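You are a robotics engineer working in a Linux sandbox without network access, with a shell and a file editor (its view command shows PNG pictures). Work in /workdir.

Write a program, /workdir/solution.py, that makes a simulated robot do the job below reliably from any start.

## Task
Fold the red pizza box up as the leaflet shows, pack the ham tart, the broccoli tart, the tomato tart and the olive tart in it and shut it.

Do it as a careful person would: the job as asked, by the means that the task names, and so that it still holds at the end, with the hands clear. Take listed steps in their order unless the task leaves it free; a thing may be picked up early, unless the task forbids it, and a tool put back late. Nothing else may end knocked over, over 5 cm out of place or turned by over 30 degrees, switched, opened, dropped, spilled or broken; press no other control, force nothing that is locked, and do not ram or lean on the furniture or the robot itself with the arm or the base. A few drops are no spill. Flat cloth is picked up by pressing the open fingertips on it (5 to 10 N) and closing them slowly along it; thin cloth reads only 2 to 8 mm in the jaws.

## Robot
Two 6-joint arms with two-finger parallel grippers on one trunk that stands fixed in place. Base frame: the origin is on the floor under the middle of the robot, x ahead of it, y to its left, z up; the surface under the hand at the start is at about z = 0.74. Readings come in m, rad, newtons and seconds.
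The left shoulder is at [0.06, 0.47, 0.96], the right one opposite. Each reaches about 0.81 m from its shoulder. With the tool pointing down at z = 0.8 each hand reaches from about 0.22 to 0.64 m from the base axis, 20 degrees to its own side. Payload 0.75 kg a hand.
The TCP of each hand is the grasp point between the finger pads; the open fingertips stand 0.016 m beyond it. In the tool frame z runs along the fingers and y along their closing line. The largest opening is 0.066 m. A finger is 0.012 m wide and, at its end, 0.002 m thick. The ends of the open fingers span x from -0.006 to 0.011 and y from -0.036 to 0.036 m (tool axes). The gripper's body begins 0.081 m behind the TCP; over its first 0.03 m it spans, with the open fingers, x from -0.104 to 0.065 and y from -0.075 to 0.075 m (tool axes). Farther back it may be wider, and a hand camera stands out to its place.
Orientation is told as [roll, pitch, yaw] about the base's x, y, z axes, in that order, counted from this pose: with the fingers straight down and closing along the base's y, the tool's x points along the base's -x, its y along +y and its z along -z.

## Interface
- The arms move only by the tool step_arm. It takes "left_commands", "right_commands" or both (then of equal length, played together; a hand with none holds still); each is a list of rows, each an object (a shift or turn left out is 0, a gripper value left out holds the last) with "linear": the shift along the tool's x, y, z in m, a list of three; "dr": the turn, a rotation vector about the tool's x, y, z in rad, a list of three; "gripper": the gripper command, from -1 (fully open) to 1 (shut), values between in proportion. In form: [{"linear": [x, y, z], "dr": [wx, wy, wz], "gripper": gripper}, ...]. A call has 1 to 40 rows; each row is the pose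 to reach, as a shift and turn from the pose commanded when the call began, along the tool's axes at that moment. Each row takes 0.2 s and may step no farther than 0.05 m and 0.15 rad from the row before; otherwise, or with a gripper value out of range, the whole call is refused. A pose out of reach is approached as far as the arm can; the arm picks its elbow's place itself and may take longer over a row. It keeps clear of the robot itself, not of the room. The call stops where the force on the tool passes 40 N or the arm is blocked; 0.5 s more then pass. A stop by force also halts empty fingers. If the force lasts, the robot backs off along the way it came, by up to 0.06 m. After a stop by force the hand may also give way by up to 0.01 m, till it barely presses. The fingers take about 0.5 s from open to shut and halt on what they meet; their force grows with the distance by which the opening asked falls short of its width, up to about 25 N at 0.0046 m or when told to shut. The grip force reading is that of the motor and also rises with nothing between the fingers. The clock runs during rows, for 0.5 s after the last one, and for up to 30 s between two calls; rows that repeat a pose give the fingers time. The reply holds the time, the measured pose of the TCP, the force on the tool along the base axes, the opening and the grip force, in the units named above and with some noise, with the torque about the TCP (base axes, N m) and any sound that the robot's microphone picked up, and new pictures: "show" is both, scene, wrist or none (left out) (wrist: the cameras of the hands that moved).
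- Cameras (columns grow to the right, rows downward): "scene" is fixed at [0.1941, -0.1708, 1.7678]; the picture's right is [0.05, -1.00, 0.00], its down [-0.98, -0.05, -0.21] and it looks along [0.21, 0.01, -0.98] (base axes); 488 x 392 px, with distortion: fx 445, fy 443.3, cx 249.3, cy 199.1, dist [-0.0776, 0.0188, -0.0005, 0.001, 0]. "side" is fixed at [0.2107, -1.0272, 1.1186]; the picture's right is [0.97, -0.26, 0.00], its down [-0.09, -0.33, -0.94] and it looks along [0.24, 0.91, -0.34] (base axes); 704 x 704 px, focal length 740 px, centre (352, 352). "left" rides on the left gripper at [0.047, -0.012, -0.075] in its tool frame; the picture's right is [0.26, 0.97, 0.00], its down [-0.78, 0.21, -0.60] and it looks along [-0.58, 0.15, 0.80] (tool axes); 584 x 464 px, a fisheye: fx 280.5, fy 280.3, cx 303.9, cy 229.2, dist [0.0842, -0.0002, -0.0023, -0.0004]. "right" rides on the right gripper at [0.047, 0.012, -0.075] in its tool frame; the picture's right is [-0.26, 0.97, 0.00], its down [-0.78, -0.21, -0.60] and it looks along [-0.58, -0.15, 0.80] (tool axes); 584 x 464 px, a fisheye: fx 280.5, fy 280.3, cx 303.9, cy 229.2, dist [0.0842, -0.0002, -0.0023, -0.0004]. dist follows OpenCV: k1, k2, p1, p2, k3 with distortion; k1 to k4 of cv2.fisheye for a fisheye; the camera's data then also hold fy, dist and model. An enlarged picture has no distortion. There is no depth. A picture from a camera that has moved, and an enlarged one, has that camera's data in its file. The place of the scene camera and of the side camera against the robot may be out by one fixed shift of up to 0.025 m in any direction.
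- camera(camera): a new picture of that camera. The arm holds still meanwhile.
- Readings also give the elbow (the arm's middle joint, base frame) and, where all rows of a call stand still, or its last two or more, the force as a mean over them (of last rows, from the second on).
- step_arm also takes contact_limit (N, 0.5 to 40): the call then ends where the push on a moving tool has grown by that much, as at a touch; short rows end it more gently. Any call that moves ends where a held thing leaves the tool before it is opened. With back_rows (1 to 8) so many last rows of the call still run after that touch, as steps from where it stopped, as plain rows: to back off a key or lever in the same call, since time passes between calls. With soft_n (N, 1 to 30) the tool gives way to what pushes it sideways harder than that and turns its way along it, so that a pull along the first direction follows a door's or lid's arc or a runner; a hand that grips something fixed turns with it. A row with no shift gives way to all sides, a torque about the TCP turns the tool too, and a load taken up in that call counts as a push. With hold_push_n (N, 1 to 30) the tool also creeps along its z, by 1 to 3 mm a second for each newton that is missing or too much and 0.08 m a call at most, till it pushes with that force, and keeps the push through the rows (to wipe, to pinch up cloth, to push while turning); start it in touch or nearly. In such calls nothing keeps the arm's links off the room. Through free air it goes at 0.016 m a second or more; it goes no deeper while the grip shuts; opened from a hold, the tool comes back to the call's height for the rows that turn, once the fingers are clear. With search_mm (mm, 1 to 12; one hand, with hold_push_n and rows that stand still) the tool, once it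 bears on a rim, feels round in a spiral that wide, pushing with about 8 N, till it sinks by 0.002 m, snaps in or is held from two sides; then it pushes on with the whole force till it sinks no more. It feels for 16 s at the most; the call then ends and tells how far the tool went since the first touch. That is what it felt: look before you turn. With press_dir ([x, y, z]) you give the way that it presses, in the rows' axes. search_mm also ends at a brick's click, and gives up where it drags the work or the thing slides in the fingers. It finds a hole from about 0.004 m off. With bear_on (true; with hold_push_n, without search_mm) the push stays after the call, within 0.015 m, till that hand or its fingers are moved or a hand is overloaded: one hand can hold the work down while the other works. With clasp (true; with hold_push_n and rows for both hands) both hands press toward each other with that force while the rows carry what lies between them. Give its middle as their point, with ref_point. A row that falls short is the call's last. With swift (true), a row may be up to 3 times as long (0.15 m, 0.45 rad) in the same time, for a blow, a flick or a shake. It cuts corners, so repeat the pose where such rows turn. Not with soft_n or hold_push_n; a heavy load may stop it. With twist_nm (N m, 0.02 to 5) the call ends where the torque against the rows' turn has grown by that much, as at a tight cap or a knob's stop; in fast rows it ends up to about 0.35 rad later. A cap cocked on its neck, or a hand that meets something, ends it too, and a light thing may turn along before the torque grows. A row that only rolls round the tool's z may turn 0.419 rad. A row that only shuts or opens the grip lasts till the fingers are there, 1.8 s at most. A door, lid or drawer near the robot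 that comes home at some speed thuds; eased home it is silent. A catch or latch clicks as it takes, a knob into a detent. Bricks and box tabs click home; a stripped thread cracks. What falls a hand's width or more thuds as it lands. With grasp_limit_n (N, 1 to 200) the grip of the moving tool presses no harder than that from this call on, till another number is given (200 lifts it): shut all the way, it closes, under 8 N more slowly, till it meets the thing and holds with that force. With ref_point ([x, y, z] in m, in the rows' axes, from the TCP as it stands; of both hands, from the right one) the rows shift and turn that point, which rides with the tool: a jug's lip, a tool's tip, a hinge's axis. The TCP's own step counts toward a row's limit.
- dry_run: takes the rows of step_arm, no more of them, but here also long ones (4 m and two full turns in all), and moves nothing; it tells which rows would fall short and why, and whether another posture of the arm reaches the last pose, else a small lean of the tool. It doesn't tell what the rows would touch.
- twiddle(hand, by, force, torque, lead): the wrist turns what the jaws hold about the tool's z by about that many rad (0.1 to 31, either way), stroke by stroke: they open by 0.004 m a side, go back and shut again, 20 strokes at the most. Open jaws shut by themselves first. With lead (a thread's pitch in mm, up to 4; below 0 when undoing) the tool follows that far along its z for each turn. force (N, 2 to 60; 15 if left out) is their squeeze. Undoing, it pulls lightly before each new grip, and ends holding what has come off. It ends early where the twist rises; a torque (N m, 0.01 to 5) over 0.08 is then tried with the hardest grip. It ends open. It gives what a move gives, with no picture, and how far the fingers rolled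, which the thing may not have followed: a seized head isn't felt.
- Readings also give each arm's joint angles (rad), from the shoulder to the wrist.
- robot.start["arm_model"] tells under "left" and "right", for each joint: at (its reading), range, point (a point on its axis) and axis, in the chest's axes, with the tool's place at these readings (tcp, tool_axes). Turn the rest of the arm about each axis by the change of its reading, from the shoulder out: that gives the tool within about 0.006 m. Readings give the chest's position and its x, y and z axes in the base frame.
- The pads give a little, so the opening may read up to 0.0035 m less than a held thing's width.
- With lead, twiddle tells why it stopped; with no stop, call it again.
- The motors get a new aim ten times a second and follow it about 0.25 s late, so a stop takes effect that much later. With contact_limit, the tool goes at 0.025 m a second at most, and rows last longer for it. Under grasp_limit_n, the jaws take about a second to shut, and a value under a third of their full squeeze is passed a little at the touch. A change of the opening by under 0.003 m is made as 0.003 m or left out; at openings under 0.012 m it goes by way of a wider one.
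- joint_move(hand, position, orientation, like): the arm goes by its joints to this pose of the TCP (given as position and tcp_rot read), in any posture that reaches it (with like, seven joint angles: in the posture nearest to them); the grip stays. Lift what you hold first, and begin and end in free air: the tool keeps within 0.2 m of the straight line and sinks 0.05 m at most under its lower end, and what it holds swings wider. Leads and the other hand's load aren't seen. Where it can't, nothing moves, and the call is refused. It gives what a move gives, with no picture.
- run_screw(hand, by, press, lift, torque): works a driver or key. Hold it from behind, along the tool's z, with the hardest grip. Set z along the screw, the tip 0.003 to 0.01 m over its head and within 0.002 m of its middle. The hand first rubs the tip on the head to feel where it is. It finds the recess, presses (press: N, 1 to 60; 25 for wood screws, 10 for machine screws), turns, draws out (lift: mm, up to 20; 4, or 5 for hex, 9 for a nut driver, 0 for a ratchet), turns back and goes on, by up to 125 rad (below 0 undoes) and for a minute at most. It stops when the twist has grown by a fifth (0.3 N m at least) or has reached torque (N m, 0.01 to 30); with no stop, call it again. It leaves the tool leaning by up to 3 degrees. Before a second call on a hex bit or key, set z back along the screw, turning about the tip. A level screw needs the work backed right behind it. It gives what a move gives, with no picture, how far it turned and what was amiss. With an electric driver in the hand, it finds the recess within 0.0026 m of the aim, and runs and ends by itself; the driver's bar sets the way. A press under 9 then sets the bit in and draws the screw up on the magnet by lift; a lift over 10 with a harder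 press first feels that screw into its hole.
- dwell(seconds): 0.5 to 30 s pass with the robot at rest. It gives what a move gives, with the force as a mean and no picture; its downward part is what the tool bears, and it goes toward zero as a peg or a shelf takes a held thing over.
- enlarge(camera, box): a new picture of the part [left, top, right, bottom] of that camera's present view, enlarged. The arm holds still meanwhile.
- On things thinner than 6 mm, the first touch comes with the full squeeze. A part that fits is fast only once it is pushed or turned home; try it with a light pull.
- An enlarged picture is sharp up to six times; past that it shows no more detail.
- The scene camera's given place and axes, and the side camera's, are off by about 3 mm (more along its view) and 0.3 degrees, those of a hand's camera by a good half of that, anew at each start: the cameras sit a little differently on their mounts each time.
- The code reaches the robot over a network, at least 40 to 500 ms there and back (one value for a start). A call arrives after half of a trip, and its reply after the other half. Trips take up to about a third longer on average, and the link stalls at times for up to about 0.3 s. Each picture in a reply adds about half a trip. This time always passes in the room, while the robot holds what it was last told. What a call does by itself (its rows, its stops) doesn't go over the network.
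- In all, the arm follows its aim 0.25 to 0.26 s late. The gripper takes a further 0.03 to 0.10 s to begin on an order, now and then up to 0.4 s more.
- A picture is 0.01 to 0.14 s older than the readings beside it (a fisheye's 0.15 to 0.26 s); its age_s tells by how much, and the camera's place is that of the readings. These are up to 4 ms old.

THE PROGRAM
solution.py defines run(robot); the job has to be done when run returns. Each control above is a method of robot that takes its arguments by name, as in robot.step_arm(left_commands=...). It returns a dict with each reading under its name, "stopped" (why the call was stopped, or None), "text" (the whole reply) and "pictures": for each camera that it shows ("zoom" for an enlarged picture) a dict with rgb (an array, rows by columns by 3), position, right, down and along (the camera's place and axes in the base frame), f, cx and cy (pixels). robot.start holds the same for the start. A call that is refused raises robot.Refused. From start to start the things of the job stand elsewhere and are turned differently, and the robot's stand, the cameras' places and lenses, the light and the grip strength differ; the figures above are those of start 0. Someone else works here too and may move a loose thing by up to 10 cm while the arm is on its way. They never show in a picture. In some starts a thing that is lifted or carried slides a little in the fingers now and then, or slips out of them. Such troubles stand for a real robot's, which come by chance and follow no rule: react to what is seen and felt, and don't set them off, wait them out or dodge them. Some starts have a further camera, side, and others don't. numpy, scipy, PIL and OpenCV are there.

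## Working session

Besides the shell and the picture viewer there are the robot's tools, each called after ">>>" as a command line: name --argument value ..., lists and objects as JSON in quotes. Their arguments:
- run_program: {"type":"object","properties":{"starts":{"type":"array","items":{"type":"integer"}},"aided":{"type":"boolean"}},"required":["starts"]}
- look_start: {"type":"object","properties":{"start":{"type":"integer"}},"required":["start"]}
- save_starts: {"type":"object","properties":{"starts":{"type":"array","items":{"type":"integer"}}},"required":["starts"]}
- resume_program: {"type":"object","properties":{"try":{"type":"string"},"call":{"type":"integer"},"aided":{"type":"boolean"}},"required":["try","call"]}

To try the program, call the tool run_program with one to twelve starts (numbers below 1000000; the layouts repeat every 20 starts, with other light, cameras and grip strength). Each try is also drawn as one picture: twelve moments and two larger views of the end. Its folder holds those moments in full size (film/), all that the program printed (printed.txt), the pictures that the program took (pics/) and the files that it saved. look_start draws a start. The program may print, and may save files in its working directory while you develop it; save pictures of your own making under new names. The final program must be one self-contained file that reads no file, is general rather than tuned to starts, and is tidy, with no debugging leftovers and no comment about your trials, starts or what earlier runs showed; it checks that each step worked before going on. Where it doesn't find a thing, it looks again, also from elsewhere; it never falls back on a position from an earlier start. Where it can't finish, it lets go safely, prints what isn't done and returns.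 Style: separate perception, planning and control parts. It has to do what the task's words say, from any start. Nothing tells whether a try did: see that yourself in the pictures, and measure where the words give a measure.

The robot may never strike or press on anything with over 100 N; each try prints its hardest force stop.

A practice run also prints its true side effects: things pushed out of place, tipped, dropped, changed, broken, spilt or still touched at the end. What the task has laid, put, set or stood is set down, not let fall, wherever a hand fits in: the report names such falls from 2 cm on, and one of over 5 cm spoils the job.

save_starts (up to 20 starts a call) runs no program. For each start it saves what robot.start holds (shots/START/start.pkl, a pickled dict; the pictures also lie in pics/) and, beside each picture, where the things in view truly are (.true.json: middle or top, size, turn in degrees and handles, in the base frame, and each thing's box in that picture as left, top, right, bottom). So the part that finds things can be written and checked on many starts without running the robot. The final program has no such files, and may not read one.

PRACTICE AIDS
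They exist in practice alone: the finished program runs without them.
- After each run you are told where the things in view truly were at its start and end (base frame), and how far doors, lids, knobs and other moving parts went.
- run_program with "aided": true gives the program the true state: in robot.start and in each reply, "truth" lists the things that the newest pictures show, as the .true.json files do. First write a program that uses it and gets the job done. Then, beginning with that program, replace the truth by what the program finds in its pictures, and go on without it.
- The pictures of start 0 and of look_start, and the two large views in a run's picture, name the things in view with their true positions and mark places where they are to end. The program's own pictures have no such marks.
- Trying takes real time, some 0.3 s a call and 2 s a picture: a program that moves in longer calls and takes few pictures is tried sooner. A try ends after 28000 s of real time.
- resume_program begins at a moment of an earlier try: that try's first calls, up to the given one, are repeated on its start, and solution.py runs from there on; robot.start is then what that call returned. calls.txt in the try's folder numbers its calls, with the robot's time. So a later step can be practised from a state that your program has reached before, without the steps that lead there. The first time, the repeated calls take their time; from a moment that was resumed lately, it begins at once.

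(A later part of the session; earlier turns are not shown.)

>>> run_program --starts '[40,22,24,45,28,49,37,39]' --aided true

```text
start 40: the program ran to its end; ended at 2079 s after 904 calls; force stops 0; side effects: none; picture: runs/070_start40/film.png
truly, at the start (base frame, m): red pizza box middle [0.376, -0.22, 0.741], turned -171.0 degrees; ham tart middle [0.365, 0.156, 0.758], turned 80.0 degrees; red pizza box inside top [0.376, -0.221, 0.743], turned -171.0 degrees; broccoli tart middle [0.377, 0.021, 0.759], turned 151.0 degrees; tomato tart middle [0.457, 0.164, 0.759], turned 106.0 degrees; olive tart middle [0.536, -0.019, 0.756], turned -139.0 degrees; serving slate middle [0.46, 0.085, 0.744], turned -90.0 degrees; red pizza box front wall middle [0.358, -0.103, 0.741], turned to -0.0 degrees (shut 90.0, open 0.0); red pizza box wall top middle [0.354, -0.073, 0.741], turned to -0.0 degrees (shut 90.0, open 0.0); red pizza box inner wall middle [0.349, -0.044, 0.741], turned to -0.0 degrees (shut 90.0, open 0.0); red pizza box right front ear middle [0.247, -0.12, 0.741], turned to -0.0 degrees (shut 90.0, open 0.0); red pizza box right side middle [0.264, -0.237, 0.741], turned to 0.0 degrees (shut 90.0, open 0.0); red pizza box left front ear middle [0.47, -0.086, 0.741], turned to -0.0 degrees (shut 90.0, open 0.0); red pizza box left side middle [0.488, -0.203, 0.741], turned to 0.0 degrees (shut 90.0, open 0.0); red pizza box back wall middle [0.394, -0.337, 0.741], turned to -0.0 degrees (shut 90.0, open 0.0); small salt pot middle [0.48, 0.41, 0.766], turned 90.0 degrees
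truly, at the end (base frame, m): red pizza box middle [0.381, -0.221, 0.741], turned -180.0 degrees; ham tart middle [0.382, -0.277, 0.754], turned 4.0 degrees; red pizza box inside top [0.381, -0.223, 0.743], turned -180.0 degrees; broccoli tart middle [0.425, -0.232, 0.754], turned 137.0 degrees; tomato tart middle [0.336, -0.234, 0.754], turned 45.0 degrees; olive tart middle [0.383, -0.189, 0.754], turned -137.0 degrees; red pizza box lid middle [0.381, -0.228, 0.791], turned to 94.4 degrees (shut 90.0, open 0.0); red pizza box right back ear middle [0.324, -0.31, 0.768], turned to 89.5 degrees (shut 90.0, open 0.0); red pizza box right lid wing middle [0.299, -0.225, 0.77], turned to 91.6 degrees (shut 90.0, open 0.0); red pizza box back wall middle [0.381, -0.314, 0.768], turned to 87.7 degrees (shut 90.0, open 0.0); red pizza box right side middle [0.294, -0.221, 0.768], turned to 89.7 degrees (shut 90.0, open 0.0); red pizza box left back ear middle [0.438, -0.309, 0.768], turned to 89.7 degrees (shut 90.0, open 0.0); red pizza box wall top middle [0.381, -0.132, 0.795], turned to 78.6 degrees (shut 90.0, open 0.0); red pizza box left lid wing middle [0.463, -0.225, 0.77], turned to 89.7 degrees (shut 90.0, open 0.0); red pizza box right front ear middle [0.323, -0.133, 0.768], turned to 89.6 degrees (shut 90.0, open 0.0); red pizza box left side middle [0.467, -0.221, 0.768], turned to 89.7 degrees (shut 90.0, open 0.0)
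truly, parts that move: red pizza box front wall turns from 90 (shut) to 0 (open) degrees: -0 at the start, -0.1 to 91.5 on the way, 89.6 at the end; red pizza box wall top turns from 90 (shut) to 0 (open) degrees: -0 at the start, -2.6 to 80.5 on the way, 78.6 at the end; red pizza box inner wall turns from 90 (shut) to 0 (open) degrees: -0 at the start, -0 to 155 on the way, 100.5 at the end; red pizza box right front ear turns from 90 (shut) to 0 (open) degrees: -0 at the start, -36.1 to 136.8 on the way, 89.6 at the end; red pizza box right side turns from 90 (shut) to 0 (open) degrees: 0 at the start, 0 to 148.7 on the way, 89.7 at the end; red pizza box left front ear turns from 90 (shut) to 0 (open) degrees: -0 at the start, -27.8 to 139.5 on the way, 89.6 at the end; red pizza box left side turns from 90 (shut) to 0 (open) degrees: 0 at the start, 0 to 148.1 on the way, 89.7 at the end; red pizza box back wall turns from 90 (shut) to 0 (open) degrees: -0 at the start, -1.2 to 90.5 on the way, 87.7 at the end

start 22: the program ran to its end; ended at 2040 s after 867 calls; force stops 1, the hardest at 40 N; side effects: none; picture: runs/070_start22/film.png
truly, at the start (base frame, m): red pizza box middle [0.435, -0.351, 0.741], turned -164.0 degrees; ham tart middle [0.444, 0.117, 0.759], turned -30.0 degrees; red pizza box inside top [0.435, -0.352, 0.743], turned -164.0 degrees; broccoli tart middle [0.409, -0.041, 0.756], turned -158.0 degrees; tomato tart middle [0.59, 0.084, 0.759], turned 90.0 degrees; olive tart middle [0.509, 0.005, 0.759], turned -153.0 degrees; red pizza box right front ear middle [0.294, -0.269, 0.741], turned to -0.0 degrees (shut 90.0, open 0.0); red pizza box front wall middle [0.402, -0.237, 0.741], turned to -0.0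 degrees (shut 90.0, open 0.0); red pizza box wall top middle [0.394, -0.208, 0.741], turned to -0.0 degrees (shut 90.0, open 0.0); red pizza box right side middle [0.326, -0.382, 0.741], turned to 0.0 degrees (shut 90.0, open 0.0); red pizza box inner wall middle [0.386, -0.18, 0.741], turned to -0.0 degrees (shut 90.0, open 0.0); serving slate middle [0.51, 0.035, 0.744], turned -90.0 degrees; red pizza box left front ear middle [0.511, -0.207, 0.741], turned to -0.0 degrees (shut 90.0, open 0.0); red pizza box left side middle [0.544, -0.32, 0.741], turned to 0.0 degrees (shut 90.0, open 0.0); red pizza box right back ear middle [0.358, -0.495, 0.741], turned to 0.0 degrees (shut 90.0, open 0.0); red pizza box back wall middle [0.467, -0.465, 0.741], turned to -0.0 degrees (shut 90.0, open 0.0)
truly, at the end (base frame, m): red pizza box middle [0.396, -0.227, 0.741], turned 180.0 degrees; ham tart middle [0.397, -0.284, 0.754], turned -150.0 degrees; red pizza box inside top [0.396, -0.229, 0.743], turned 180.0 degrees; broccoli tart middle [0.45, -0.238, 0.754], turned -158.0 degrees; tomato tart middle [0.353, -0.239, 0.754], turned 16.0 degrees; olive tart middle [0.399, -0.195, 0.754], turned 161.0 degrees; red pizza box lid middle [0.396, -0.234, 0.791], turned to 94.5 degrees (shut 90.0, open 0.0); red pizza box right back ear middle [0.338, -0.315, 0.768], turned to 89.5 degrees (shut 90.0, open 0.0); red pizza box right lid wing middle [0.313, -0.231, 0.77], turned to 88.1 degrees (shut 90.0, open 0.0); red pizza box back wall middle [0.396, -0.32, 0.768], turned to 87.7 degrees (shut 90.0, open 0.0); red pizza box right side middle [0.309, -0.227, 0.768], turned to 89.7 degrees (shut 90.0, open 0.0); red pizza box left back ear middle [0.453, -0.316, 0.768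], turned to 89.5 degrees (shut 90.0, open 0.0); red pizza box wall top middle [0.396, -0.139, 0.795], turned to 78.5 degrees (shut 90.0, open 0.0); red pizza box left lid wing middle [0.478, -0.232, 0.77], turned to 89.3 degrees (shut 90.0, open 0.0); red pizza box right front ear middle [0.339, -0.139, 0.768], turned to 89.6 degrees (shut 90.0, open 0.0); red pizza box inner wall middle [0.396, -0.142, 0.77], turned to 100.6 degrees (shut 90.0, open 0.0)
truly, parts that move: red pizza box right front ear turns from 90 (shut) to 0 (open) degrees: -0 at the start, -27.9 to 134.6 on the way, 89.6 at the end; red pizza box front wall turns from 90 (shut) to 0 (open) degrees: -0 at the start, -6.2 to 93.3 on the way, 89.6 at the end; red pizza box wall top turns from 90 (shut) to 0 (open) degrees: -0 at the start, -2.9 to 80.2 on the way, 78.5 at the end; red pizza box right side turns from 90 (shut) to 0 (open) degrees: 0 at the start, 0 to 146.6 on the way, 89.7 at the end; red pizza box inner wall turns from 90 (shut) to 0 (open) degrees: -0 at the start, -0.1 to 154.9 on the way, 100.6 at the end; red pizza box left front ear turns from 90 (shut) to 0 (open) degrees: -0 at the start, -29.1 to 132.1 on the way, 89.6 at the end; red pizza box left side turns from 90 (shut) to 0 (open) degrees: 0 at the start, 0 to 147.1 on the way, 89.7 at the end; red pizza box right back ear turns from 90 (shut) to 0 (open) degrees: 0 at the start, -27.9 to 139.6 on the way, 89.5 at the end

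start 24: the program ran to its end; ended at 2194 s after 928 calls; force stops 1, the hardest at 40 N; side effects: none; picture: runs/070_start24/film.png
truly, at the start (base frame, m): red pizza box middle [0.332, -0.212, 0.741], turned 154.0 degrees; ham tart middle [0.381, 0.224, 0.759], turned 7.0 degrees; red pizza box inside top [0.331, -0.214, 0.743], turned 154.0 degrees; broccoli tart middle [0.323, 0.121, 0.757], turned -37.0 degrees; tomato tart middle [0.471, 0.185, 0.759], turned -134.0 degrees; olive tart middle [0.442, 0.063, 0.759], turned -133.0 degrees; red pizza box left side middle [0.434, -0.261, 0.741], turned to -0.0 degrees (shut 90.0, open 0.0); red pizza box left front ear middle [0.485, -0.155, 0.741], turned to -0.0 degrees (shut 90.0, open 0.0); red pizza box front wall middle [0.383, -0.105, 0.741], turned to -0.0 degrees (shut 90.0, open 0.0); red pizza box wall top middle [0.396, -0.078, 0.741], turned to -0.0 degrees (shut 90.0, open 0.0); serving slate middle [0.425, 0.144, 0.744], turned -94.0 degrees; red pizza box inner wall middle [0.409, -0.052, 0.741], turned to -0.0 degrees (shut 90.0, open 0.0); red pizza box left back ear middle [0.383, -0.367, 0.741], turned to 0.0 degrees (shut 90.0, open 0.0); red pizza box back wall middle [0.281, -0.319, 0.741], turned to -0.0 degrees (shut 90.0, open 0.0); red pizza box right side middle [0.23, -0.163, 0.741], turned to 0.0 degrees (shut 90.0, open 0.0); red pizza box right front ear middle [0.281, -0.057, 0.741], turned to -0.0 degrees (shut 90.0, open 0.0)
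truly, at the end (base frame, m): red pizza box middle [0.384, -0.21, 0.741], turned -179.0 degrees; ham tart middle [0.391, -0.264, 0.754], turned -114.0 degrees; red pizza box inside top [0.384, -0.212, 0.743], turned -179.0 degrees; broccoli tart middle [0.431, -0.221, 0.754], turned -52.0 degrees; tomato tart middle [0.346, -0.223, 0.754], turned -178.0 degrees; olive tart middle [0.386, -0.179, 0.754], turned -165.0 degrees; red pizza box lid middle [0.384, -0.217, 0.791], turned to 94.4 degrees (shut 90.0, open 0.0); red pizza box right back ear middle [0.329, -0.3, 0.768], turned to 89.6 degrees (shut 90.0, open 0.0); red pizza box right lid wing middle [0.302, -0.217, 0.77], turned to 90.9 degrees (shut 90.0, open 0.0); red pizza box back wall middle [0.386, -0.303, 0.768], turned to 87.8 degrees (shut 90.0, open 0.0); red pizza box right side middle [0.297, -0.212, 0.768], turned to 89.7 degrees (shut 90.0, open 0.0); red pizza box left back ear middle [0.443, -0.297, 0.768], turned to 89.6 degrees (shut 90.0, open 0.0); red pizza box wall top middle [0.381, -0.122, 0.795], turned to 78.8 degrees (shut 90.0, open 0.0); red pizza box left lid wing middle [0.466, -0.212, 0.77], turned to 90.8 degrees (shut 90.0, open 0.0); red pizza box right front ear middle [0.324, -0.123, 0.768], turned to 89.6 degrees (shut 90.0, open 0.0); red pizza box inner wall middle [0.382, -0.125, 0.77], turned to 100.3 degrees (shut 90.0, open 0.0)
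truly, parts that move: red pizza box left side turns from 90 (shut) to 0 (open) degrees: -0 at the start, -0 to 149.6 on the way, 89.7 at the end; red pizza box left front ear turns from 90 (shut) to 0 (open) degrees: -0 at the start, -40 to 136.4 on the way, 89.6 at the end; red pizza box front wall turns from 90 (shut) to 0 (open) degrees: -0 at the start, -0.1 to 91.4 on the way, 89.6 at the end; red pizza box wall top turns from 90 (shut) to 0 (open) degrees: -0 at the start, -1.5 to 80.6 on the way, 78.8 at the end; red pizza box inner wall turns from 90 (shut) to 0 (open) degrees: -0 at the start, -0 to 155 on the way, 100.3 at the end; red pizza box left back ear turns from 90 (shut) to 0 (open) degrees: 0 at the start, -40 to 139.9 on the way, 89.6 at the end; red pizza box back wall turns from 90 (shut) to 0 (open) degrees: -0 at the start, -0.4 to 90.5 on the way, 87.8 at the end; red pizza box right side turns from 90 (shut) to 0 (open) degrees: 0 at the start, 0 to 148.7 on the way, 89.7 at the end

start 45: the program ran to its end; ended at 961 s after 382 calls; force stops 0; side effects: none; picture: runs/070_start45/film.png
truly, at the start (base frame, m): red pizza box middle [0.37, -0.272, 0.741], turned 172.0 degrees; ham tart middle [0.397, 0.124, 0.759], turned 90.0 degrees; red pizza box inside top [0.37, -0.273, 0.743], turned 172.0 degrees; broccoli tart middle [0.397, 0.036, 0.759], turned 160.0 degrees; tomato tart middle [0.537, 0.181, 0.756], turned -107.0 degrees; olive tart middle [0.485, 0.036, 0.759], turned -60.0 degrees; serving slate middle [0.441, 0.08, 0.744], turned -90.0 degrees; red pizza box inner wall middle [0.396, -0.096, 0.741], turned to -0.0 degrees (shut 90.0, open 0.0); red pizza box right front ear middle [0.276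, -0.139, 0.741], turned to -0.0 degrees (shut 90.0, open 0.0); red pizza box front wall middle [0.388, -0.155, 0.741], turned to -0.0 degrees (shut 90.0, open 0.0); red pizza box wall top middle [0.392, -0.125, 0.741], turned to -0.0 degrees (shut 90.0, open 0.0); red pizza box right side middle [0.258, -0.255, 0.741], turned to 0.0 degrees (shut 90.0, open 0.0); red pizza box left front ear middle [0.499, -0.172, 0.741], turned to -0.0 degrees (shut 90.0, open 0.0); red pizza box left side middle [0.482, -0.288, 0.741], turned to 0.0 degrees (shut 90.0, open 0.0); red pizza box right back ear middle [0.241, -0.372, 0.741], turned to 0.0 degrees (shut 90.0, open 0.0); red pizza box back wall middle [0.353, -0.389, 0.741], turned to -0.0 degrees (shut 90.0, open 0.0)
truly, at the end (base frame, m): red pizza box middle [0.399, -0.284, 0.742], turned -178.0 degrees; ham tart middle [0.397, 0.124, 0.759], turned 90.0 degrees; red pizza box inside top [0.399, -0.285, 0.743], turned -178.0 degrees; broccoli tart middle [0.397, 0.036, 0.759], turned 160.0 degrees; tomato tart middle [0.537, 0.181, 0.756], turned -107.0 degrees; olive tart middle [0.485, 0.036, 0.759], turned -60.0 degrees; red pizza box left front ear middle [0.455, -0.189, 0.77], turned to 82.1 degrees (shut 90.0, open 0.0); red pizza box front wall middle [0.394, -0.165, 0.742], turned to 0.0 degrees (shut 90.0, open 0.0); red pizza box wall top middle [0.393, -0.136, 0.742], turned to 0.4 degrees (shut 90.0, open 0.0); red pizza box left side middle [0.487, -0.281, 0.768], turned to 85.2 degrees (shut 90.0, open 0.0); red pizza box inner wall middle [0.392, -0.106, 0.742], turned to 0.0 degrees (shut 90.0, open 0.0); red pizza box right front ear middle [0.283, -0.17, 0.75], turned to -1.1 degrees (shut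 90.0, open 0.0); red pizza box right side middle [0.287, -0.288, 0.751], turned to 20.0 degrees (shut 90.0, open 0.0); red pizza box left back ear middle [0.499, -0.397, 0.767], turned to -14.1 degrees (shut 90.0, open 0.0); red pizza box back wall middle [0.403, -0.402, 0.742], turned to -0.0 degrees (shut 90.0, open 0.0); red pizza box right back ear middle [0.292, -0.405, 0.751], turned to 0.3 degrees (shut 90.0, open 0.0)
truly, parts that move: red pizza box inner wall turns from 90 (shut) to 0 (open) degrees: -0 at the start, -0 to -0 on the way, 0 at the end; red pizza box right front ear turns from 90 (shut) to 0 (open) degrees: -0 at the start, -1.3 to 0.3 on the way, -1.1 at the end; red pizza box front wall turns from 90 (shut) to 0 (open) degrees: -0 at the start, -0 to 0.2 on the way, 0 at the end; red pizza box wall top turns from 90 (shut) to 0 (open) degrees: -0 at the start, -0 to 0.4 on the way, 0.4 at the end; red pizza box right side turns from 90 (shut) to 0 (open) degrees: 0 at the start, 0 to 79.8 on the way, 20 at the end; red pizza box left front ear turns from 90 (shut) to 0 (open) degrees: -0 at the start, -32 to 138.3 on the way, 82.1 at the end; red pizza box left side turns from 90 (shut) to 0 (open) degrees: 0 at the start, 0 to 149.2 on the way, 85.2 at the end; red pizza box right back ear turns from 90 (shut) to 0 (open) degrees: 0 at the start, 0 to 0.4 on the way, 0.3 at the end
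FAIL turn the ears in there is no room for the fingers at the right front ear 382

start 28: the program ran to its end; ended at 2249 s after 892 calls; force stops 2, the hardest at 54 N; side effects: none; picture: runs/070_start28/film.png
truly, at the start (base frame, m): red pizza box middle [0.369, -0.369, 0.741], turned -169.0 degrees; ham tart middle [0.44, 0.04, 0.759], turned -80.0 degrees; red pizza box inside top [0.369, -0.371, 0.743], turned -169.0 degrees; broccoli tart middle [0.357, 0.069, 0.756], turned -11.0 degrees; tomato tart middle [0.525, 0.048, 0.759], turned 177.0 degrees; olive tart middle [0.539, -0.119, 0.756], turned -84.0 degrees; serving slate middle [0.46, -0.015, 0.744], turned -90.0 degrees; red pizza box left side middle [0.48, -0.348, 0.741], turned to 0.0 degrees (shut 90.0, open 0.0); red pizza box back wall middle [0.391, -0.485, 0.741], turned to -0.0 degrees (shut 90.0, open 0.0); red pizza box front wall middle [0.346, -0.253, 0.741], turned to -0.0 degrees (shut 90.0, open 0.0); red pizza box right side middle [0.258, -0.391, 0.741], turned to 0.0 degrees (shut 90.0, open 0.0); red pizza box left back ear middle [0.502, -0.463, 0.741], turned to 0.0 degrees (shut 90.0, open 0.0); red pizza box left front ear middle [0.457, -0.232, 0.741], turned to -0.0 degrees (shut 90.0, open 0.0); red pizza box wall top middle [0.341, -0.224, 0.741], turned to -0.0 degrees (shut 90.0, open 0.0); red pizza box inner wall middle [0.335, -0.195, 0.741], turned to -0.0 degrees (shut 90.0, open 0.0); red pizza box right back ear middle [0.28, -0.506, 0.741], turned to 0.0 degrees (shut 90.0, open 0.0)
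truly, at the end (base frame, m): red pizza box middle [0.387, -0.245, 0.741], turned 180.0 degrees; ham tart middle [0.388, -0.302, 0.754], turned 144.0 degrees; red pizza box inside top [0.387, -0.246, 0.743], turned 180.0 degrees; broccoli tart middle [0.431, -0.256, 0.754], turned -25.0 degrees; tomato tart middle [0.347, -0.257, 0.754], turned 116.0 degrees; olive tart middle [0.385, -0.212, 0.754], turned -25.0 degrees; red pizza box lid middle [0.387, -0.252, 0.791], turned to 94.4 degrees (shut 90.0, open 0.0); red pizza box right lid wing middle [0.306, -0.249, 0.77], turned to 92.4 degrees (shut 90.0, open 0.0); red pizza box right back ear middle [0.33, -0.333, 0.768], turned to 89.5 degrees (shut 90.0, open 0.0); red pizza box right side middle [0.3, -0.244, 0.768], turned to 89.7 degrees (shut 90.0, open 0.0); red pizza box back wall middle [0.387, -0.337, 0.768], turned to 87.7 degrees (shut 90.0, open 0.0); red pizza box wall top middle [0.387, -0.156, 0.795], turned to 78.8 degrees (shut 90.0, open 0.0); red pizza box left back ear middle [0.444, -0.333, 0.768], turned to 89.5 degrees (shut 90.0, open 0.0); red pizza box right front ear middle [0.33, -0.156, 0.768], turned to 89.6 degrees (shut 90.0, open 0.0); red pizza box inner wall middle [0.387, -0.16, 0.77], turned to 100.3 degrees (shut 90.0, open 0.0); red pizza box lid flap middle [0.387, -0.164, 0.766], turned to 85.4 degrees (shut 90.0, open 0.0)
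truly, parts that move: red pizza box left side turns from 90 (shut) to 0 (open) degrees: 0 at the start, 0 to 150.3 on the way, 89.7 at the end; red pizza box back wall turns from 90 (shut) to 0 (open) degrees: -0 at the start, -0.2 to 90.5 on the way, 87.7 at the end; red pizza box front wall turns from 90 (shut) to 0 (open) degrees: -0 at the start, -0.1 to 92.4 on the way, 89.6 at the end; red pizza box right side turns from 90 (shut) to 0 (open) degrees: 0 at the start, 0 to 147.6 on the way, 89.7 at the end; red pizza box left back ear turns from 90 (shut) to 0 (open) degrees: 0 at the start, -36.8 to 141.9 on the way, 89.5 at the end; red pizza box left front ear turns from 90 (shut) to 0 (open) degrees: -0 at the start, -36.4 to 138.4 on the way, 89.6 at the end; red pizza box wall top turns from 90 (shut) to 0 (open) degrees: -0 at the start, -0.7 to 80.4 on the way, 78.8 at the end; red pizza box inner wall turns from 90 (shut) to 0 (open) degrees: -0 at the start, -0 to 155.3 on the way, 100.3 at the end

start 49: the program ran to its end; ended at 2266 s after 970 calls; force stops 4, the hardest at 46 N; side effects: none; picture: runs/070_start49/film.png
truly, at the start (base frame, m): red pizza box middle [0.339, -0.308, 0.741], turned 175.0 degrees; ham tart middle [0.313, 0.109, 0.757], turned 82.0 degrees; red pizza box inside top [0.339, -0.31, 0.743], turned 175.0 degrees; broccoli tart middle [0.365, 0.007, 0.759], turned 158.0 degrees; tomato tart middle [0.402, 0.107, 0.759], turned 16.0 degrees; olive tart middle [0.51, -0.047, 0.756], turned 122.0 degrees; red pizza box left side middle [0.452, -0.317, 0.741], turned to 0.0 degrees (shut 90.0, open 0.0); red pizza box left front ear middle [0.461, -0.2, 0.741], turned to -0.0 degrees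 (shut 90.0, open 0.0); red pizza box front wall middle [0.348, -0.19, 0.741], turned to -0.0 degrees (shut 90.0, open 0.0); serving slate middle [0.41, 0.049, 0.744], turned -92.0 degrees; red pizza box wall top middle [0.351, -0.16, 0.741], turned to -0.0 degrees (shut 90.0, open 0.0); red pizza box inner wall middle [0.353, -0.131, 0.741], turned to -0.0 degrees (shut 90.0, open 0.0); red pizza box left back ear middle [0.442, -0.434, 0.741], turned to 0.0 degrees (shut 90.0, open 0.0); box leaflet middle [0.678, -0.338, 0.873], turned -91.0 degrees; red pizza box back wall middle [0.329, -0.426, 0.741], turned to -0.0 degrees (shut 90.0, open 0.0); red pizza box right side middle [0.226, -0.299, 0.741], turned to 0.0 degrees (shut 90.0, open 0.0)
truly, at the end (base frame, m): red pizza box middle [0.383, -0.218, 0.741], turned -179.0 degrees; ham tart middle [0.386, -0.272, 0.754], turned -38.0 degrees; red pizza box inside top [0.383, -0.22, 0.743], turned -179.0 degrees; broccoli tart middle [0.427, -0.229, 0.754], turned 159.0 degrees; tomato tart middle [0.341, -0.23, 0.754], turned 17.0 degrees; olive tart middle [0.381, -0.192, 0.754], turned -164.0 degrees; red pizza box lid middle [0.383, -0.224, 0.791], turned to 92.3 degrees (shut 90.0, open 0.0); red pizza box right back ear middle [0.327, -0.308, 0.768], turned to 89.6 degrees (shut 90.0, open 0.0); red pizza box right lid wing middle [0.3, -0.222, 0.77], turned to 88.1 degrees (shut 90.0, open 0.0); red pizza box right side middle [0.296, -0.22, 0.768], turned to 89.5 degrees (shut 90.0, open 0.0); red pizza box back wall middle [0.385, -0.31, 0.768], turned to 89.9 degrees (shut 90.0, open 0.0); red pizza box wall top middle [0.381, -0.13, 0.795], turned to 79.1 degrees (shut 90.0, open 0.0); red pizza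 box left back ear middle [0.442, -0.306, 0.768], turned to 89.6 degrees (shut 90.0, open 0.0); red pizza box right front ear middle [0.324, -0.131, 0.768], turned to 89.6 degrees (shut 90.0, open 0.0); red pizza box left lid wing middle [0.464, -0.219, 0.77], turned to 93.8 degrees (shut 90.0, open 0.0); small salt pot middle [0.43, 0.36, 0.766], turned 90.0 degrees
truly, parts that move: red pizza box left side turns from 90 (shut) to 0 (open) degrees: 0 at the start, 0 to 147.6 on the way, 89.5 at the end; red pizza box left front ear turns from 90 (shut) to 0 (open) degrees: -0 at the start, -31.2 to 135 on the way, 89.6 at the end; red pizza box front wall turns from 90 (shut) to 0 (open) degrees: -0 at the start, -0.1 to 95.6 on the way, 89.6 at the end; red pizza box wall top turns from 90 (shut) to 0 (open) degrees: -0 at the start, -4.5 to 80.8 on the way, 79.1 at the end; red pizza box inner wall turns from 90 (shut) to 0 (open) degrees: -0 at the start, -0.1 to 154.9 on the way, 100 at the end; red pizza box left back ear turns from 90 (shut) to 0 (open) degrees: 0 at the start, -31.1 to 140.3 on the way, 89.6 at the end; red pizza box back wall turns from 90 (shut) to 0 (open) degrees: -0 at the start, -0.4 to 90.5 on the way, 89.9 at the end; red pizza box right side turns from 90 (shut) to 0 (open) degrees: 0 at the start, 0 to 147 on the way, 89.5 at the end

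start 37: the program ran to its end; ended at 2129 s after 949 calls; force stops 3, the hardest at 51 N; side effects: none; picture: runs/070_start37/film.png
truly, at the start (base frame, m): red pizza box middle [0.444, -0.199, 0.741], turned 166.0 degrees; ham tart middle [0.422, 0.193, 0.757], turned 170.0 degrees; red pizza box inside top [0.443, -0.201, 0.743], turned 166.0 degrees; broccoli tart middle [0.558, 0.105, 0.759], turned -23.0 degrees; tomato tart middle [0.513, 0.207, 0.759], turned -38.0 degrees; olive tart middle [0.613, 0.195, 0.758], turned 38.0 degrees; red pizza box right side middle [0.334, -0.172, 0.741], turned to 0.0 degrees (shut 90.0, open 0.0); red pizza box right front ear middle [0.363, -0.058, 0.741], turned to -0.0 degrees (shut 90.0, open 0.0); red pizza box front wall middle [0.472, -0.085, 0.741], turned to -0.0 degrees (shut 90.0, open 0.0); small salt pot middle [0.53, 0.46, 0.766], turned 90.0 degrees; red pizza box wall top middle [0.48, -0.056, 0.741], turned to -0.0 degrees (shut 90.0, open 0.0); serving slate middle [0.515, 0.129, 0.744], turned -93.0 degrees; red pizza box inner wall middle [0.487, -0.027, 0.741], turned to -0.0 degrees (shut 90.0, open 0.0); red pizza box right back ear middle [0.305, -0.286, 0.741], turned to 0.0 degrees (shut 90.0, open 0.0); small jam pot middle [0.61, 0.462, 0.761], turned 90.0 degrees; red pizza box back wall middle [0.415, -0.314, 0.741], turned to -0.0 degrees (shut 90.0, open 0.0)
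truly, at the end (base frame, m): red pizza box middle [0.394, -0.209, 0.741], turned -180.0 degrees; ham tart middle [0.395, -0.265, 0.754], turned 36.0 degrees; red pizza box inside top [0.394, -0.211, 0.743], turned -180.0 degrees; broccoli tart middle [0.441, -0.22, 0.754], turned -67.0 degrees; tomato tart middle [0.351, -0.222, 0.754], turned -98.0 degrees; olive tart middle [0.398, -0.178, 0.754], turned -29.0 degrees; red pizza box lid middle [0.394, -0.216, 0.791], turned to 94.4 degrees (shut 90.0, open 0.0); red pizza box right back ear middle [0.338, -0.298, 0.768], turned to 89.5 degrees (shut 90.0, open 0.0); red pizza box right lid wing middle [0.312, -0.214, 0.77], turned to 90.0 degrees (shut 90.0, open 0.0); red pizza box back wall middle [0.395, -0.302, 0.768], turned to 87.8 degrees (shut 90.0, open 0.0); red pizza box right side middle [0.308, -0.21, 0.768], turned to 89.6 degrees (shut 90.0, open 0.0); red pizza box left back ear middle [0.452, -0.297, 0.768], turned to 89.5 degrees (shut 90.0, open 0.0); red pizza box wall top middle [0.394, -0.121, 0.795], turned to 79.0 degrees (shut 90.0, open 0.0); red pizza box left lid wing middle [0.476, -0.213, 0.77], turned to 90.5 degrees (shut 90.0, open 0.0); red pizza box right front ear middle [0.336, -0.121, 0.768], turned to 89.6 degrees (shut 90.0, open 0.0); red pizza box inner wall middle [0.394, -0.125, 0.77], turned to 100.1 degrees (shut 90.0, open 0.0)
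truly, parts that move: red pizza box right side turns from 90 (shut) to 0 (open) degrees: 0 at the start, 0 to 148.4 on the way, 89.6 at the end; red pizza box right front ear turns from 90 (shut) to 0 (open) degrees: -0 at the start, -34.9 to 136.4 on the way, 89.6 at the end; red pizza box front wall turns from 90 (shut) to 0 (open) degrees: -0 at the start, -6.2 to 92.6 on the way, 89.6 at the end; red pizza box wall top turns from 90 (shut) to 0 (open) degrees: -0 at the start, -3.4 to 80.8 on the way, 79 at the end; red pizza box inner wall turns from 90 (shut) to 0 (open) degrees: -0 at the start, -0 to 155.3 on the way, 100.1 at the end; red pizza box right back ear turns from 90 (shut) to 0 (open) degrees: 0 at the start, -34.8 to 138.5 on the way, 89.5 at the end; red pizza box back wall turns from 90 (shut) to 0 (open) degrees: -0 at the start, -2 to 90.5 on the way, 87.8 at the end; red pizza box left side turns from 90 (shut) to 0 (open) degrees: 0 at the start, 0 to 148 on the way, 89.7 at the end

start 39: the program ran to its end; ended at 2064 s after 929 calls; force stops 2, the hardest at 40 N; side effects: none; picture: runs/070_start39/film.png
truly, at the start (base frame, m): red pizza box middle [0.394, -0.258, 0.741], turned 147.0 degrees; ham tart middle [0.353, 0.146, 0.759], turned -163.0 degrees; red pizza box inside top [0.393, -0.26, 0.743], turned 147.0 degrees; broccoli tart middle [0.398, 0.038, 0.759], turned -125.0 degrees; tomato tart middle [0.505, 0.153, 0.756], turned 105.0 degrees; olive tart middle [0.509, 0.027, 0.757], turned 167.0 degrees; serving slate middle [0.408, 0.078, 0.744], turned -87.0 degrees; red pizza box right front ear middle [0.365, -0.098, 0.741], turned to -0.0 degrees (shut 90.0, open 0.0); red pizza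 box right side middle [0.3, -0.196, 0.741], turned to -0.0 degrees (shut 90.0, open 0.0); red pizza box inner wall middle [0.492, -0.11, 0.741], turned to -0.0 degrees (shut 90.0, open 0.0); red pizza box wall top middle [0.476, -0.135, 0.741], turned to -0.0 degrees (shut 90.0, open 0.0); red pizza box right back ear middle [0.235, -0.294, 0.741], turned to 0.0 degrees (shut 90.0, open 0.0); red pizza box front wall middle [0.459, -0.16, 0.741], turned to -0.0 degrees (shut 90.0, open 0.0); red pizza box back wall middle [0.329, -0.357, 0.741], turned to -0.0 degrees (shut 90.0, open 0.0); small salt pot middle [0.43, 0.41, 0.766], turned 90.0 degrees; red pizza box left side middle [0.488, -0.321, 0.741], turned to -0.0 degrees (shut 90.0, open 0.0)
truly, at the end (base frame, m): red pizza box middle [0.387, -0.222, 0.741], turned 179.0 degrees; ham tart middle [0.388, -0.277, 0.754], turned 123.0 degrees; red pizza box inside top [0.387, -0.224, 0.743], turned 179.0 degrees; broccoli tart middle [0.427, -0.235, 0.754], turned -138.0 degrees; tomato tart middle [0.344, -0.235, 0.754], turned 100.0 degrees; olive tart middle [0.391, -0.191, 0.754], turned -73.0 degrees; red pizza box lid middle [0.387, -0.23, 0.791], turned to 94.4 degrees (shut 90.0, open 0.0); red pizza box right back ear middle [0.328, -0.31, 0.768], turned to 89.5 degrees (shut 90.0, open 0.0); red pizza box right lid wing middle [0.306, -0.226, 0.77], turned to 93.2 degrees (shut 90.0, open 0.0); red pizza box back wall middle [0.386, -0.315, 0.768], turned to 87.7 degrees (shut 90.0, open 0.0); red pizza box right side middle [0.3, -0.221, 0.768], turned to 89.7 degrees (shut 90.0, open 0.0); red pizza box left back ear middle [0.443, -0.311, 0.768], turned to 89.7 degrees (shut 90.0, open 0.0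); red pizza box wall top middle [0.388, -0.134, 0.795], turned to 78.8 degrees (shut 90.0, open 0.0); red pizza box left lid wing middle [0.469, -0.228, 0.77], turned to 90.0 degrees (shut 90.0, open 0.0); red pizza box right front ear middle [0.331, -0.133, 0.768], turned to 89.6 degrees (shut 90.0, open 0.0); red pizza box left side middle [0.473, -0.223, 0.768], turned to 89.7 degrees (shut 90.0, open 0.0)
truly, parts that move: red pizza box right front ear turns from 90 (shut) to 0 (open) degrees: -0 at the start, -27.9 to 136.2 on the way, 89.6 at the end; red pizza box right side turns from 90 (shut) to 0 (open) degrees: -0 at the start, -0 to 146.6 on the way, 89.7 at the end; red pizza box inner wall turns from 90 (shut) to 0 (open) degrees: -0 at the start, -0 to 155.4 on the way, 100.3 at the end; red pizza box wall top turns from 90 (shut) to 0 (open) degrees: -0 at the start, -0 to 80.7 on the way, 78.8 at the end; red pizza box right back ear turns from 90 (shut) to 0 (open) degrees: 0 at the start, -27.9 to 139.9 on the way, 89.5 at the end; red pizza box front wall turns from 90 (shut) to 0 (open) degrees: -0 at the start, -0.1 to 91.2 on the way, 89.6 at the end; red pizza box back wall turns from 90 (shut) to 0 (open) degrees: -0 at the start, -1.8 to 90.5 on the way, 87.7 at the end; red pizza box left side turns from 90 (shut) to 0 (open) degrees: -0 at the start, -0 to 148.1 on the way, 89.7 at the end
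```

```bash
cd /workdir && ls && ./lg 070 45 | head -150
```

```text
__pycache__
dev
lg
mk
mkfinal
old
pics
runs
shots
sim
solution.py
start0
tmp
cal right [163, 210, 223, 124, 293, 130, 163] 0.3 [0.3 -0.6 0.5 2.1 -1.1 -5.1] [-0. 0. -0.1] [-0. 0.5 0.5]
cal left [272, 240, 267, 252, 253, 322] 0.2 [-0.6 0.3 -0.6 -1.5 0.4 0.2] [-16.1 0.1 0.1] [-1.3 2.7 -1.7]
s36 n267 0.79 [369. -265.] z-0.3 h-7.5 [-1. 7.] 
## 0 find the blank call 36 t 76
== left side
s38 n234 0.96 [368. -264.] z0.1 h-7.5 [-2. 8.] 
 stance 0 -1 0.0 0.0
lift w 63.6 63.6 50.8 T12 [370. -272.]
s50 n240 0.82 [367. -264.] z-0.1 h-7.5 [-2. 8.] ls:12 lfe:0 lbe:0
 stance 0 -1 0.0 0.0
lift w 62.8 60.6 51.8 T52 [363. -271.]
s62 n216 0.83 [357. -264.] z-0.0 h-7.4 [-1. 7.] ls:25 lfe:-1 lbe:0
 stance 0 -1 0.0 0.0
BLOCKED something is in the way of the right hand
s69 n244 0.84 [357. -264.] z0.1 h-7.4 [-1. 7.] ls:26 lfe:-1 lbe:1
 stance 0 -1 0.0 0.0
lift w 60.4 58.0 46.0 T73 [354. -271.]
s80 n236 0.92 [351. -264.] z0.1 h-7.5 [-1. 7.] ls:36 lfe:-1 lbe:1
 stance 0 -1 0.0 0.0
over 22.5 121.0 w 17.0 18.0 0.1 a 0.8 -0.5 F 17.0 T118 [349. -271.]
s91 n214 0.96 [344. -263.] z-0.1 h-7.4 [-1. 7.] ls:63 lfe:-1 lbe:0
 stance 0 -1 0.0 0.0
over 42.7 158.0 w 17.0 19.6 6.4 a 1.8 -0.1 F 17.8 T139 [335. -269.]
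dwelt T140
s103 n151 0.90 [331. -261.] z-0.0 h-6.3 [-1. 7.] ls:85 lfe:-1 lbe:0
 stance 0 -1 0.0 0.0
over 45.0 163.0 w 14.8 18.6 9.2 a 3.8 2.2 F 20.3 T144 [326. -268.]
dwelt T149
s115 n143 0.85 [321. -260.] z-0.4 h-6.2 [-2. 7.] ls:89 lfe:-14 lbe:-14
slide left side -1 2.0 17.1 [395. -273.4 739.6]
s126 n283 0.84 [394. -273.] z-0.2 h-0.5 [-2. 7.] 
== right side
s128 n268 0.87 [393. -274.] z-0.2 h-0.7 [-3. 6.] 
 stance 0 -1 0.0 0.0
lift w 63.6 61.2 57.2 T43 [396. -280.]
s138 n275 0.82 [394. -274.] z-0.3 h-0.6 [-2. 6.] rs:14 rfe:1 rbe:1
 stance 0 -1 0.0 0.0
lift w 62.7 60.4 52.8 T62 [395. -280.]
s150 n243 0.79 [400. -273.] z-0.1 h-0.8 [-2. 7.] rs:28 rfe:2 rbe:1
 stance 0 -1 0.0 0.0
lift w 59.9 58.0 44.2 T80 [401. -280.]
s162 n199 0.67 [400. -273.] z0.4 h-0.8 [-3. 6.] rs:59!39 rfe:-1 rbe:0
 stance 0 -1 0.0 0.0
over 39.6 158.0 w 15.6 12.0 0.1 a 1.8 0.5 F 22.6 T15 [403. -279.]
dwelt T15
s173 n217 0.59 [401. -273.] z0.1 h-0.3 [-3. 6.] rs:31!15 rfe:-8!0 rbe:-8!0
 stance 0 -1 0.0 0.0
over 33.1 163.0 w 10.4 6.4 0.1 a 3.4 0.3 F 23.5 T14 [404. -279.]
dwelt T14
s185 n213 0.57 [404. -270.] z0.1 h0.2 [-3. 7.] rs:32!14 rfe:-11!0 rbe:-9!0
 stance 0 -1 0.0 0.0
over 27.1 121.0 w 21.0 17.6 0.0 a 3.8 0.3 F 20.5 T13 [408. -276.]
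s196 n224 0.60 [409. -269.] z0.1 h0.5 [-3. 7.] rs:24!13 rfe:-7!0 rbe:-6!0
 stance 0 -1 0.0 0.0
over 21.9 121.0 w 16.6 15.2 0.1 a 4.7 -0.1 F 24.5 T13 [412. -276.]
s205 n239 0.66 [414. -268.] z0.0 h0.7 [-3. 6.] rs:11 rfe:-5!0 rbe:1
 stance 0 -1 0.0 0.0
lift w 59.8 55.4 40.2 T13 [425. -276.]
s215 n275 0.78 [425. -269.] z0.3 h0.5 [-3. 6.] rs:17!13 rfe:-2 rbe:-4!0
 stance 0 -1 0.0 0.0
lift w 62.8 63.2 55.8 T58 [428. -276.]
s226 n250 0.71 [426. -269.] z0.1 h0.5 [-3. 7.] rs:22 rfe:-1 rbe:-3!0
 stance 0 -1 0.0 0.0
lift w 62.4 60.6 50.4 T70 [429. -276.]
s236 n209 0.64 [428. -269.] z0.3 h0.4 [-3. 6.] rs:42!29 rfe:-4!0 rbe:-4!0
 stance 0 -1 0.0 0.0
over 26.8 121.0 w 20.7 19.6 0.1 a 3.6 0.3 F 25.0 T15 [430. -276.]
s246 n246 0.67 [431. -267.] z0.2 h1.0 [-3. 7.] rs:18!15 rfe:-4!0 rbe:-1
 stance 0 -1 0.0 0.0
over 21.6 121.0 w 16.3 12.6 0.0 a 4.2 0.6 F 22.6 T13 [432. -274.]
s257 n290 0.84 [433. -264.] z0.4 h2.4 [-2. 7.] rs:10!13 rfe:-3!0 rbe:2
slide left side 1 2.0 16.5 [395. -273.4 740.4]
s268 n236 0.65 [395. -274.] z0.6 h0.5 [-2. 6.] rs:26!13
 stance 0 -1 0.0 0.1
lift w 60.8 53.6 42.4 T13 [404. -281.]
s280 n283 0.81 [404. -274.] z0.2 h0.3 [-2. 6.] rs:14 rfe:-2 rbe:-1
 stance 0 -1 0.0 0.0
lift w 62.6 61.2 55.6 T59 [407. -280.]
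s290 n241 0.72 [405. -274.] z0.2 h0.2 [-2. 6.] rs:24 rfe:-1 rbe:0
 stance 0 -1 0.0 0.0
lift w 61.9 62.0 50.8 T71 [407. -280.]
s302 n178 0.79 [406. -273.] z-0.2 h-0.0 [-3. 7.] rs:87!30 rfe:-4!0 rbe:-1
slide right side -1 0.0 20.5 [395. -273.4 739.8]
s311 n190 0.93 [407. -273.] z0.2 h0.1 [-2. 7.] rs:87!30
## 1 fold the sides up call 311 t 764
== left front ear
s313 n166 0.71 [407. -274.] z1.8 h0.4 [-2. 6.] ls:89 lfe:-14 rs:87!30
ear 86.1 2.6 [3.9 1.6 0.3] 16.6 T89+89
s324 n140 0.68 [408. -273.] z0.8 h0.8 [-2. 8.] ls:88 lfe:45 rs:87!29
ear 142.0 2.0 [-1. 4.8 0.3] 18.8 T138+86
s335 n155 0.68 [409. -279.] z2.0 h1.2 [-2. 6.] ls:86 lfe:81 rs:87!29
== right front ear
s337 n174 0.67 [410. -278.] z-0.0 h0.9 [-1. 7.] rs:75!29 rfe:-20!0
ear 52.2 0.0 [-2.4 0.7 -0.1] 24.9 T-1+20
s348 n219 0.59 [403. -278.] z0.2 h1.2 [-3. 6.] rs:63!20 rfe:-16!-1
ear 28.2 0.0 [-3.4 -1.2 -0.4] 25.3 T-1+20
s360 n109 0.78 [402. -277.] z1.0 h1.7 [-3. 7.] rs:56!20 rfe:-6!-1
ear 25.6 0.0 [-3.1 -1.2 -0.4] 24.7 T-1+20
s370 n211 0.60 [398. -278.] z0.3 h2.4 [-3. 6.] rs:42!20 rfe:-7!-1
ear 25.3 0.0 [-3.4 -0.7 -0.2] 26.5 T-1+20
s382 n93 0.69 [396. -277.] z0.7 h2.7 [-3. 7.] rs:48!20 rfe:33!-1
FAIL turn the ears in there is no room for the fingers at the right front ear
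```

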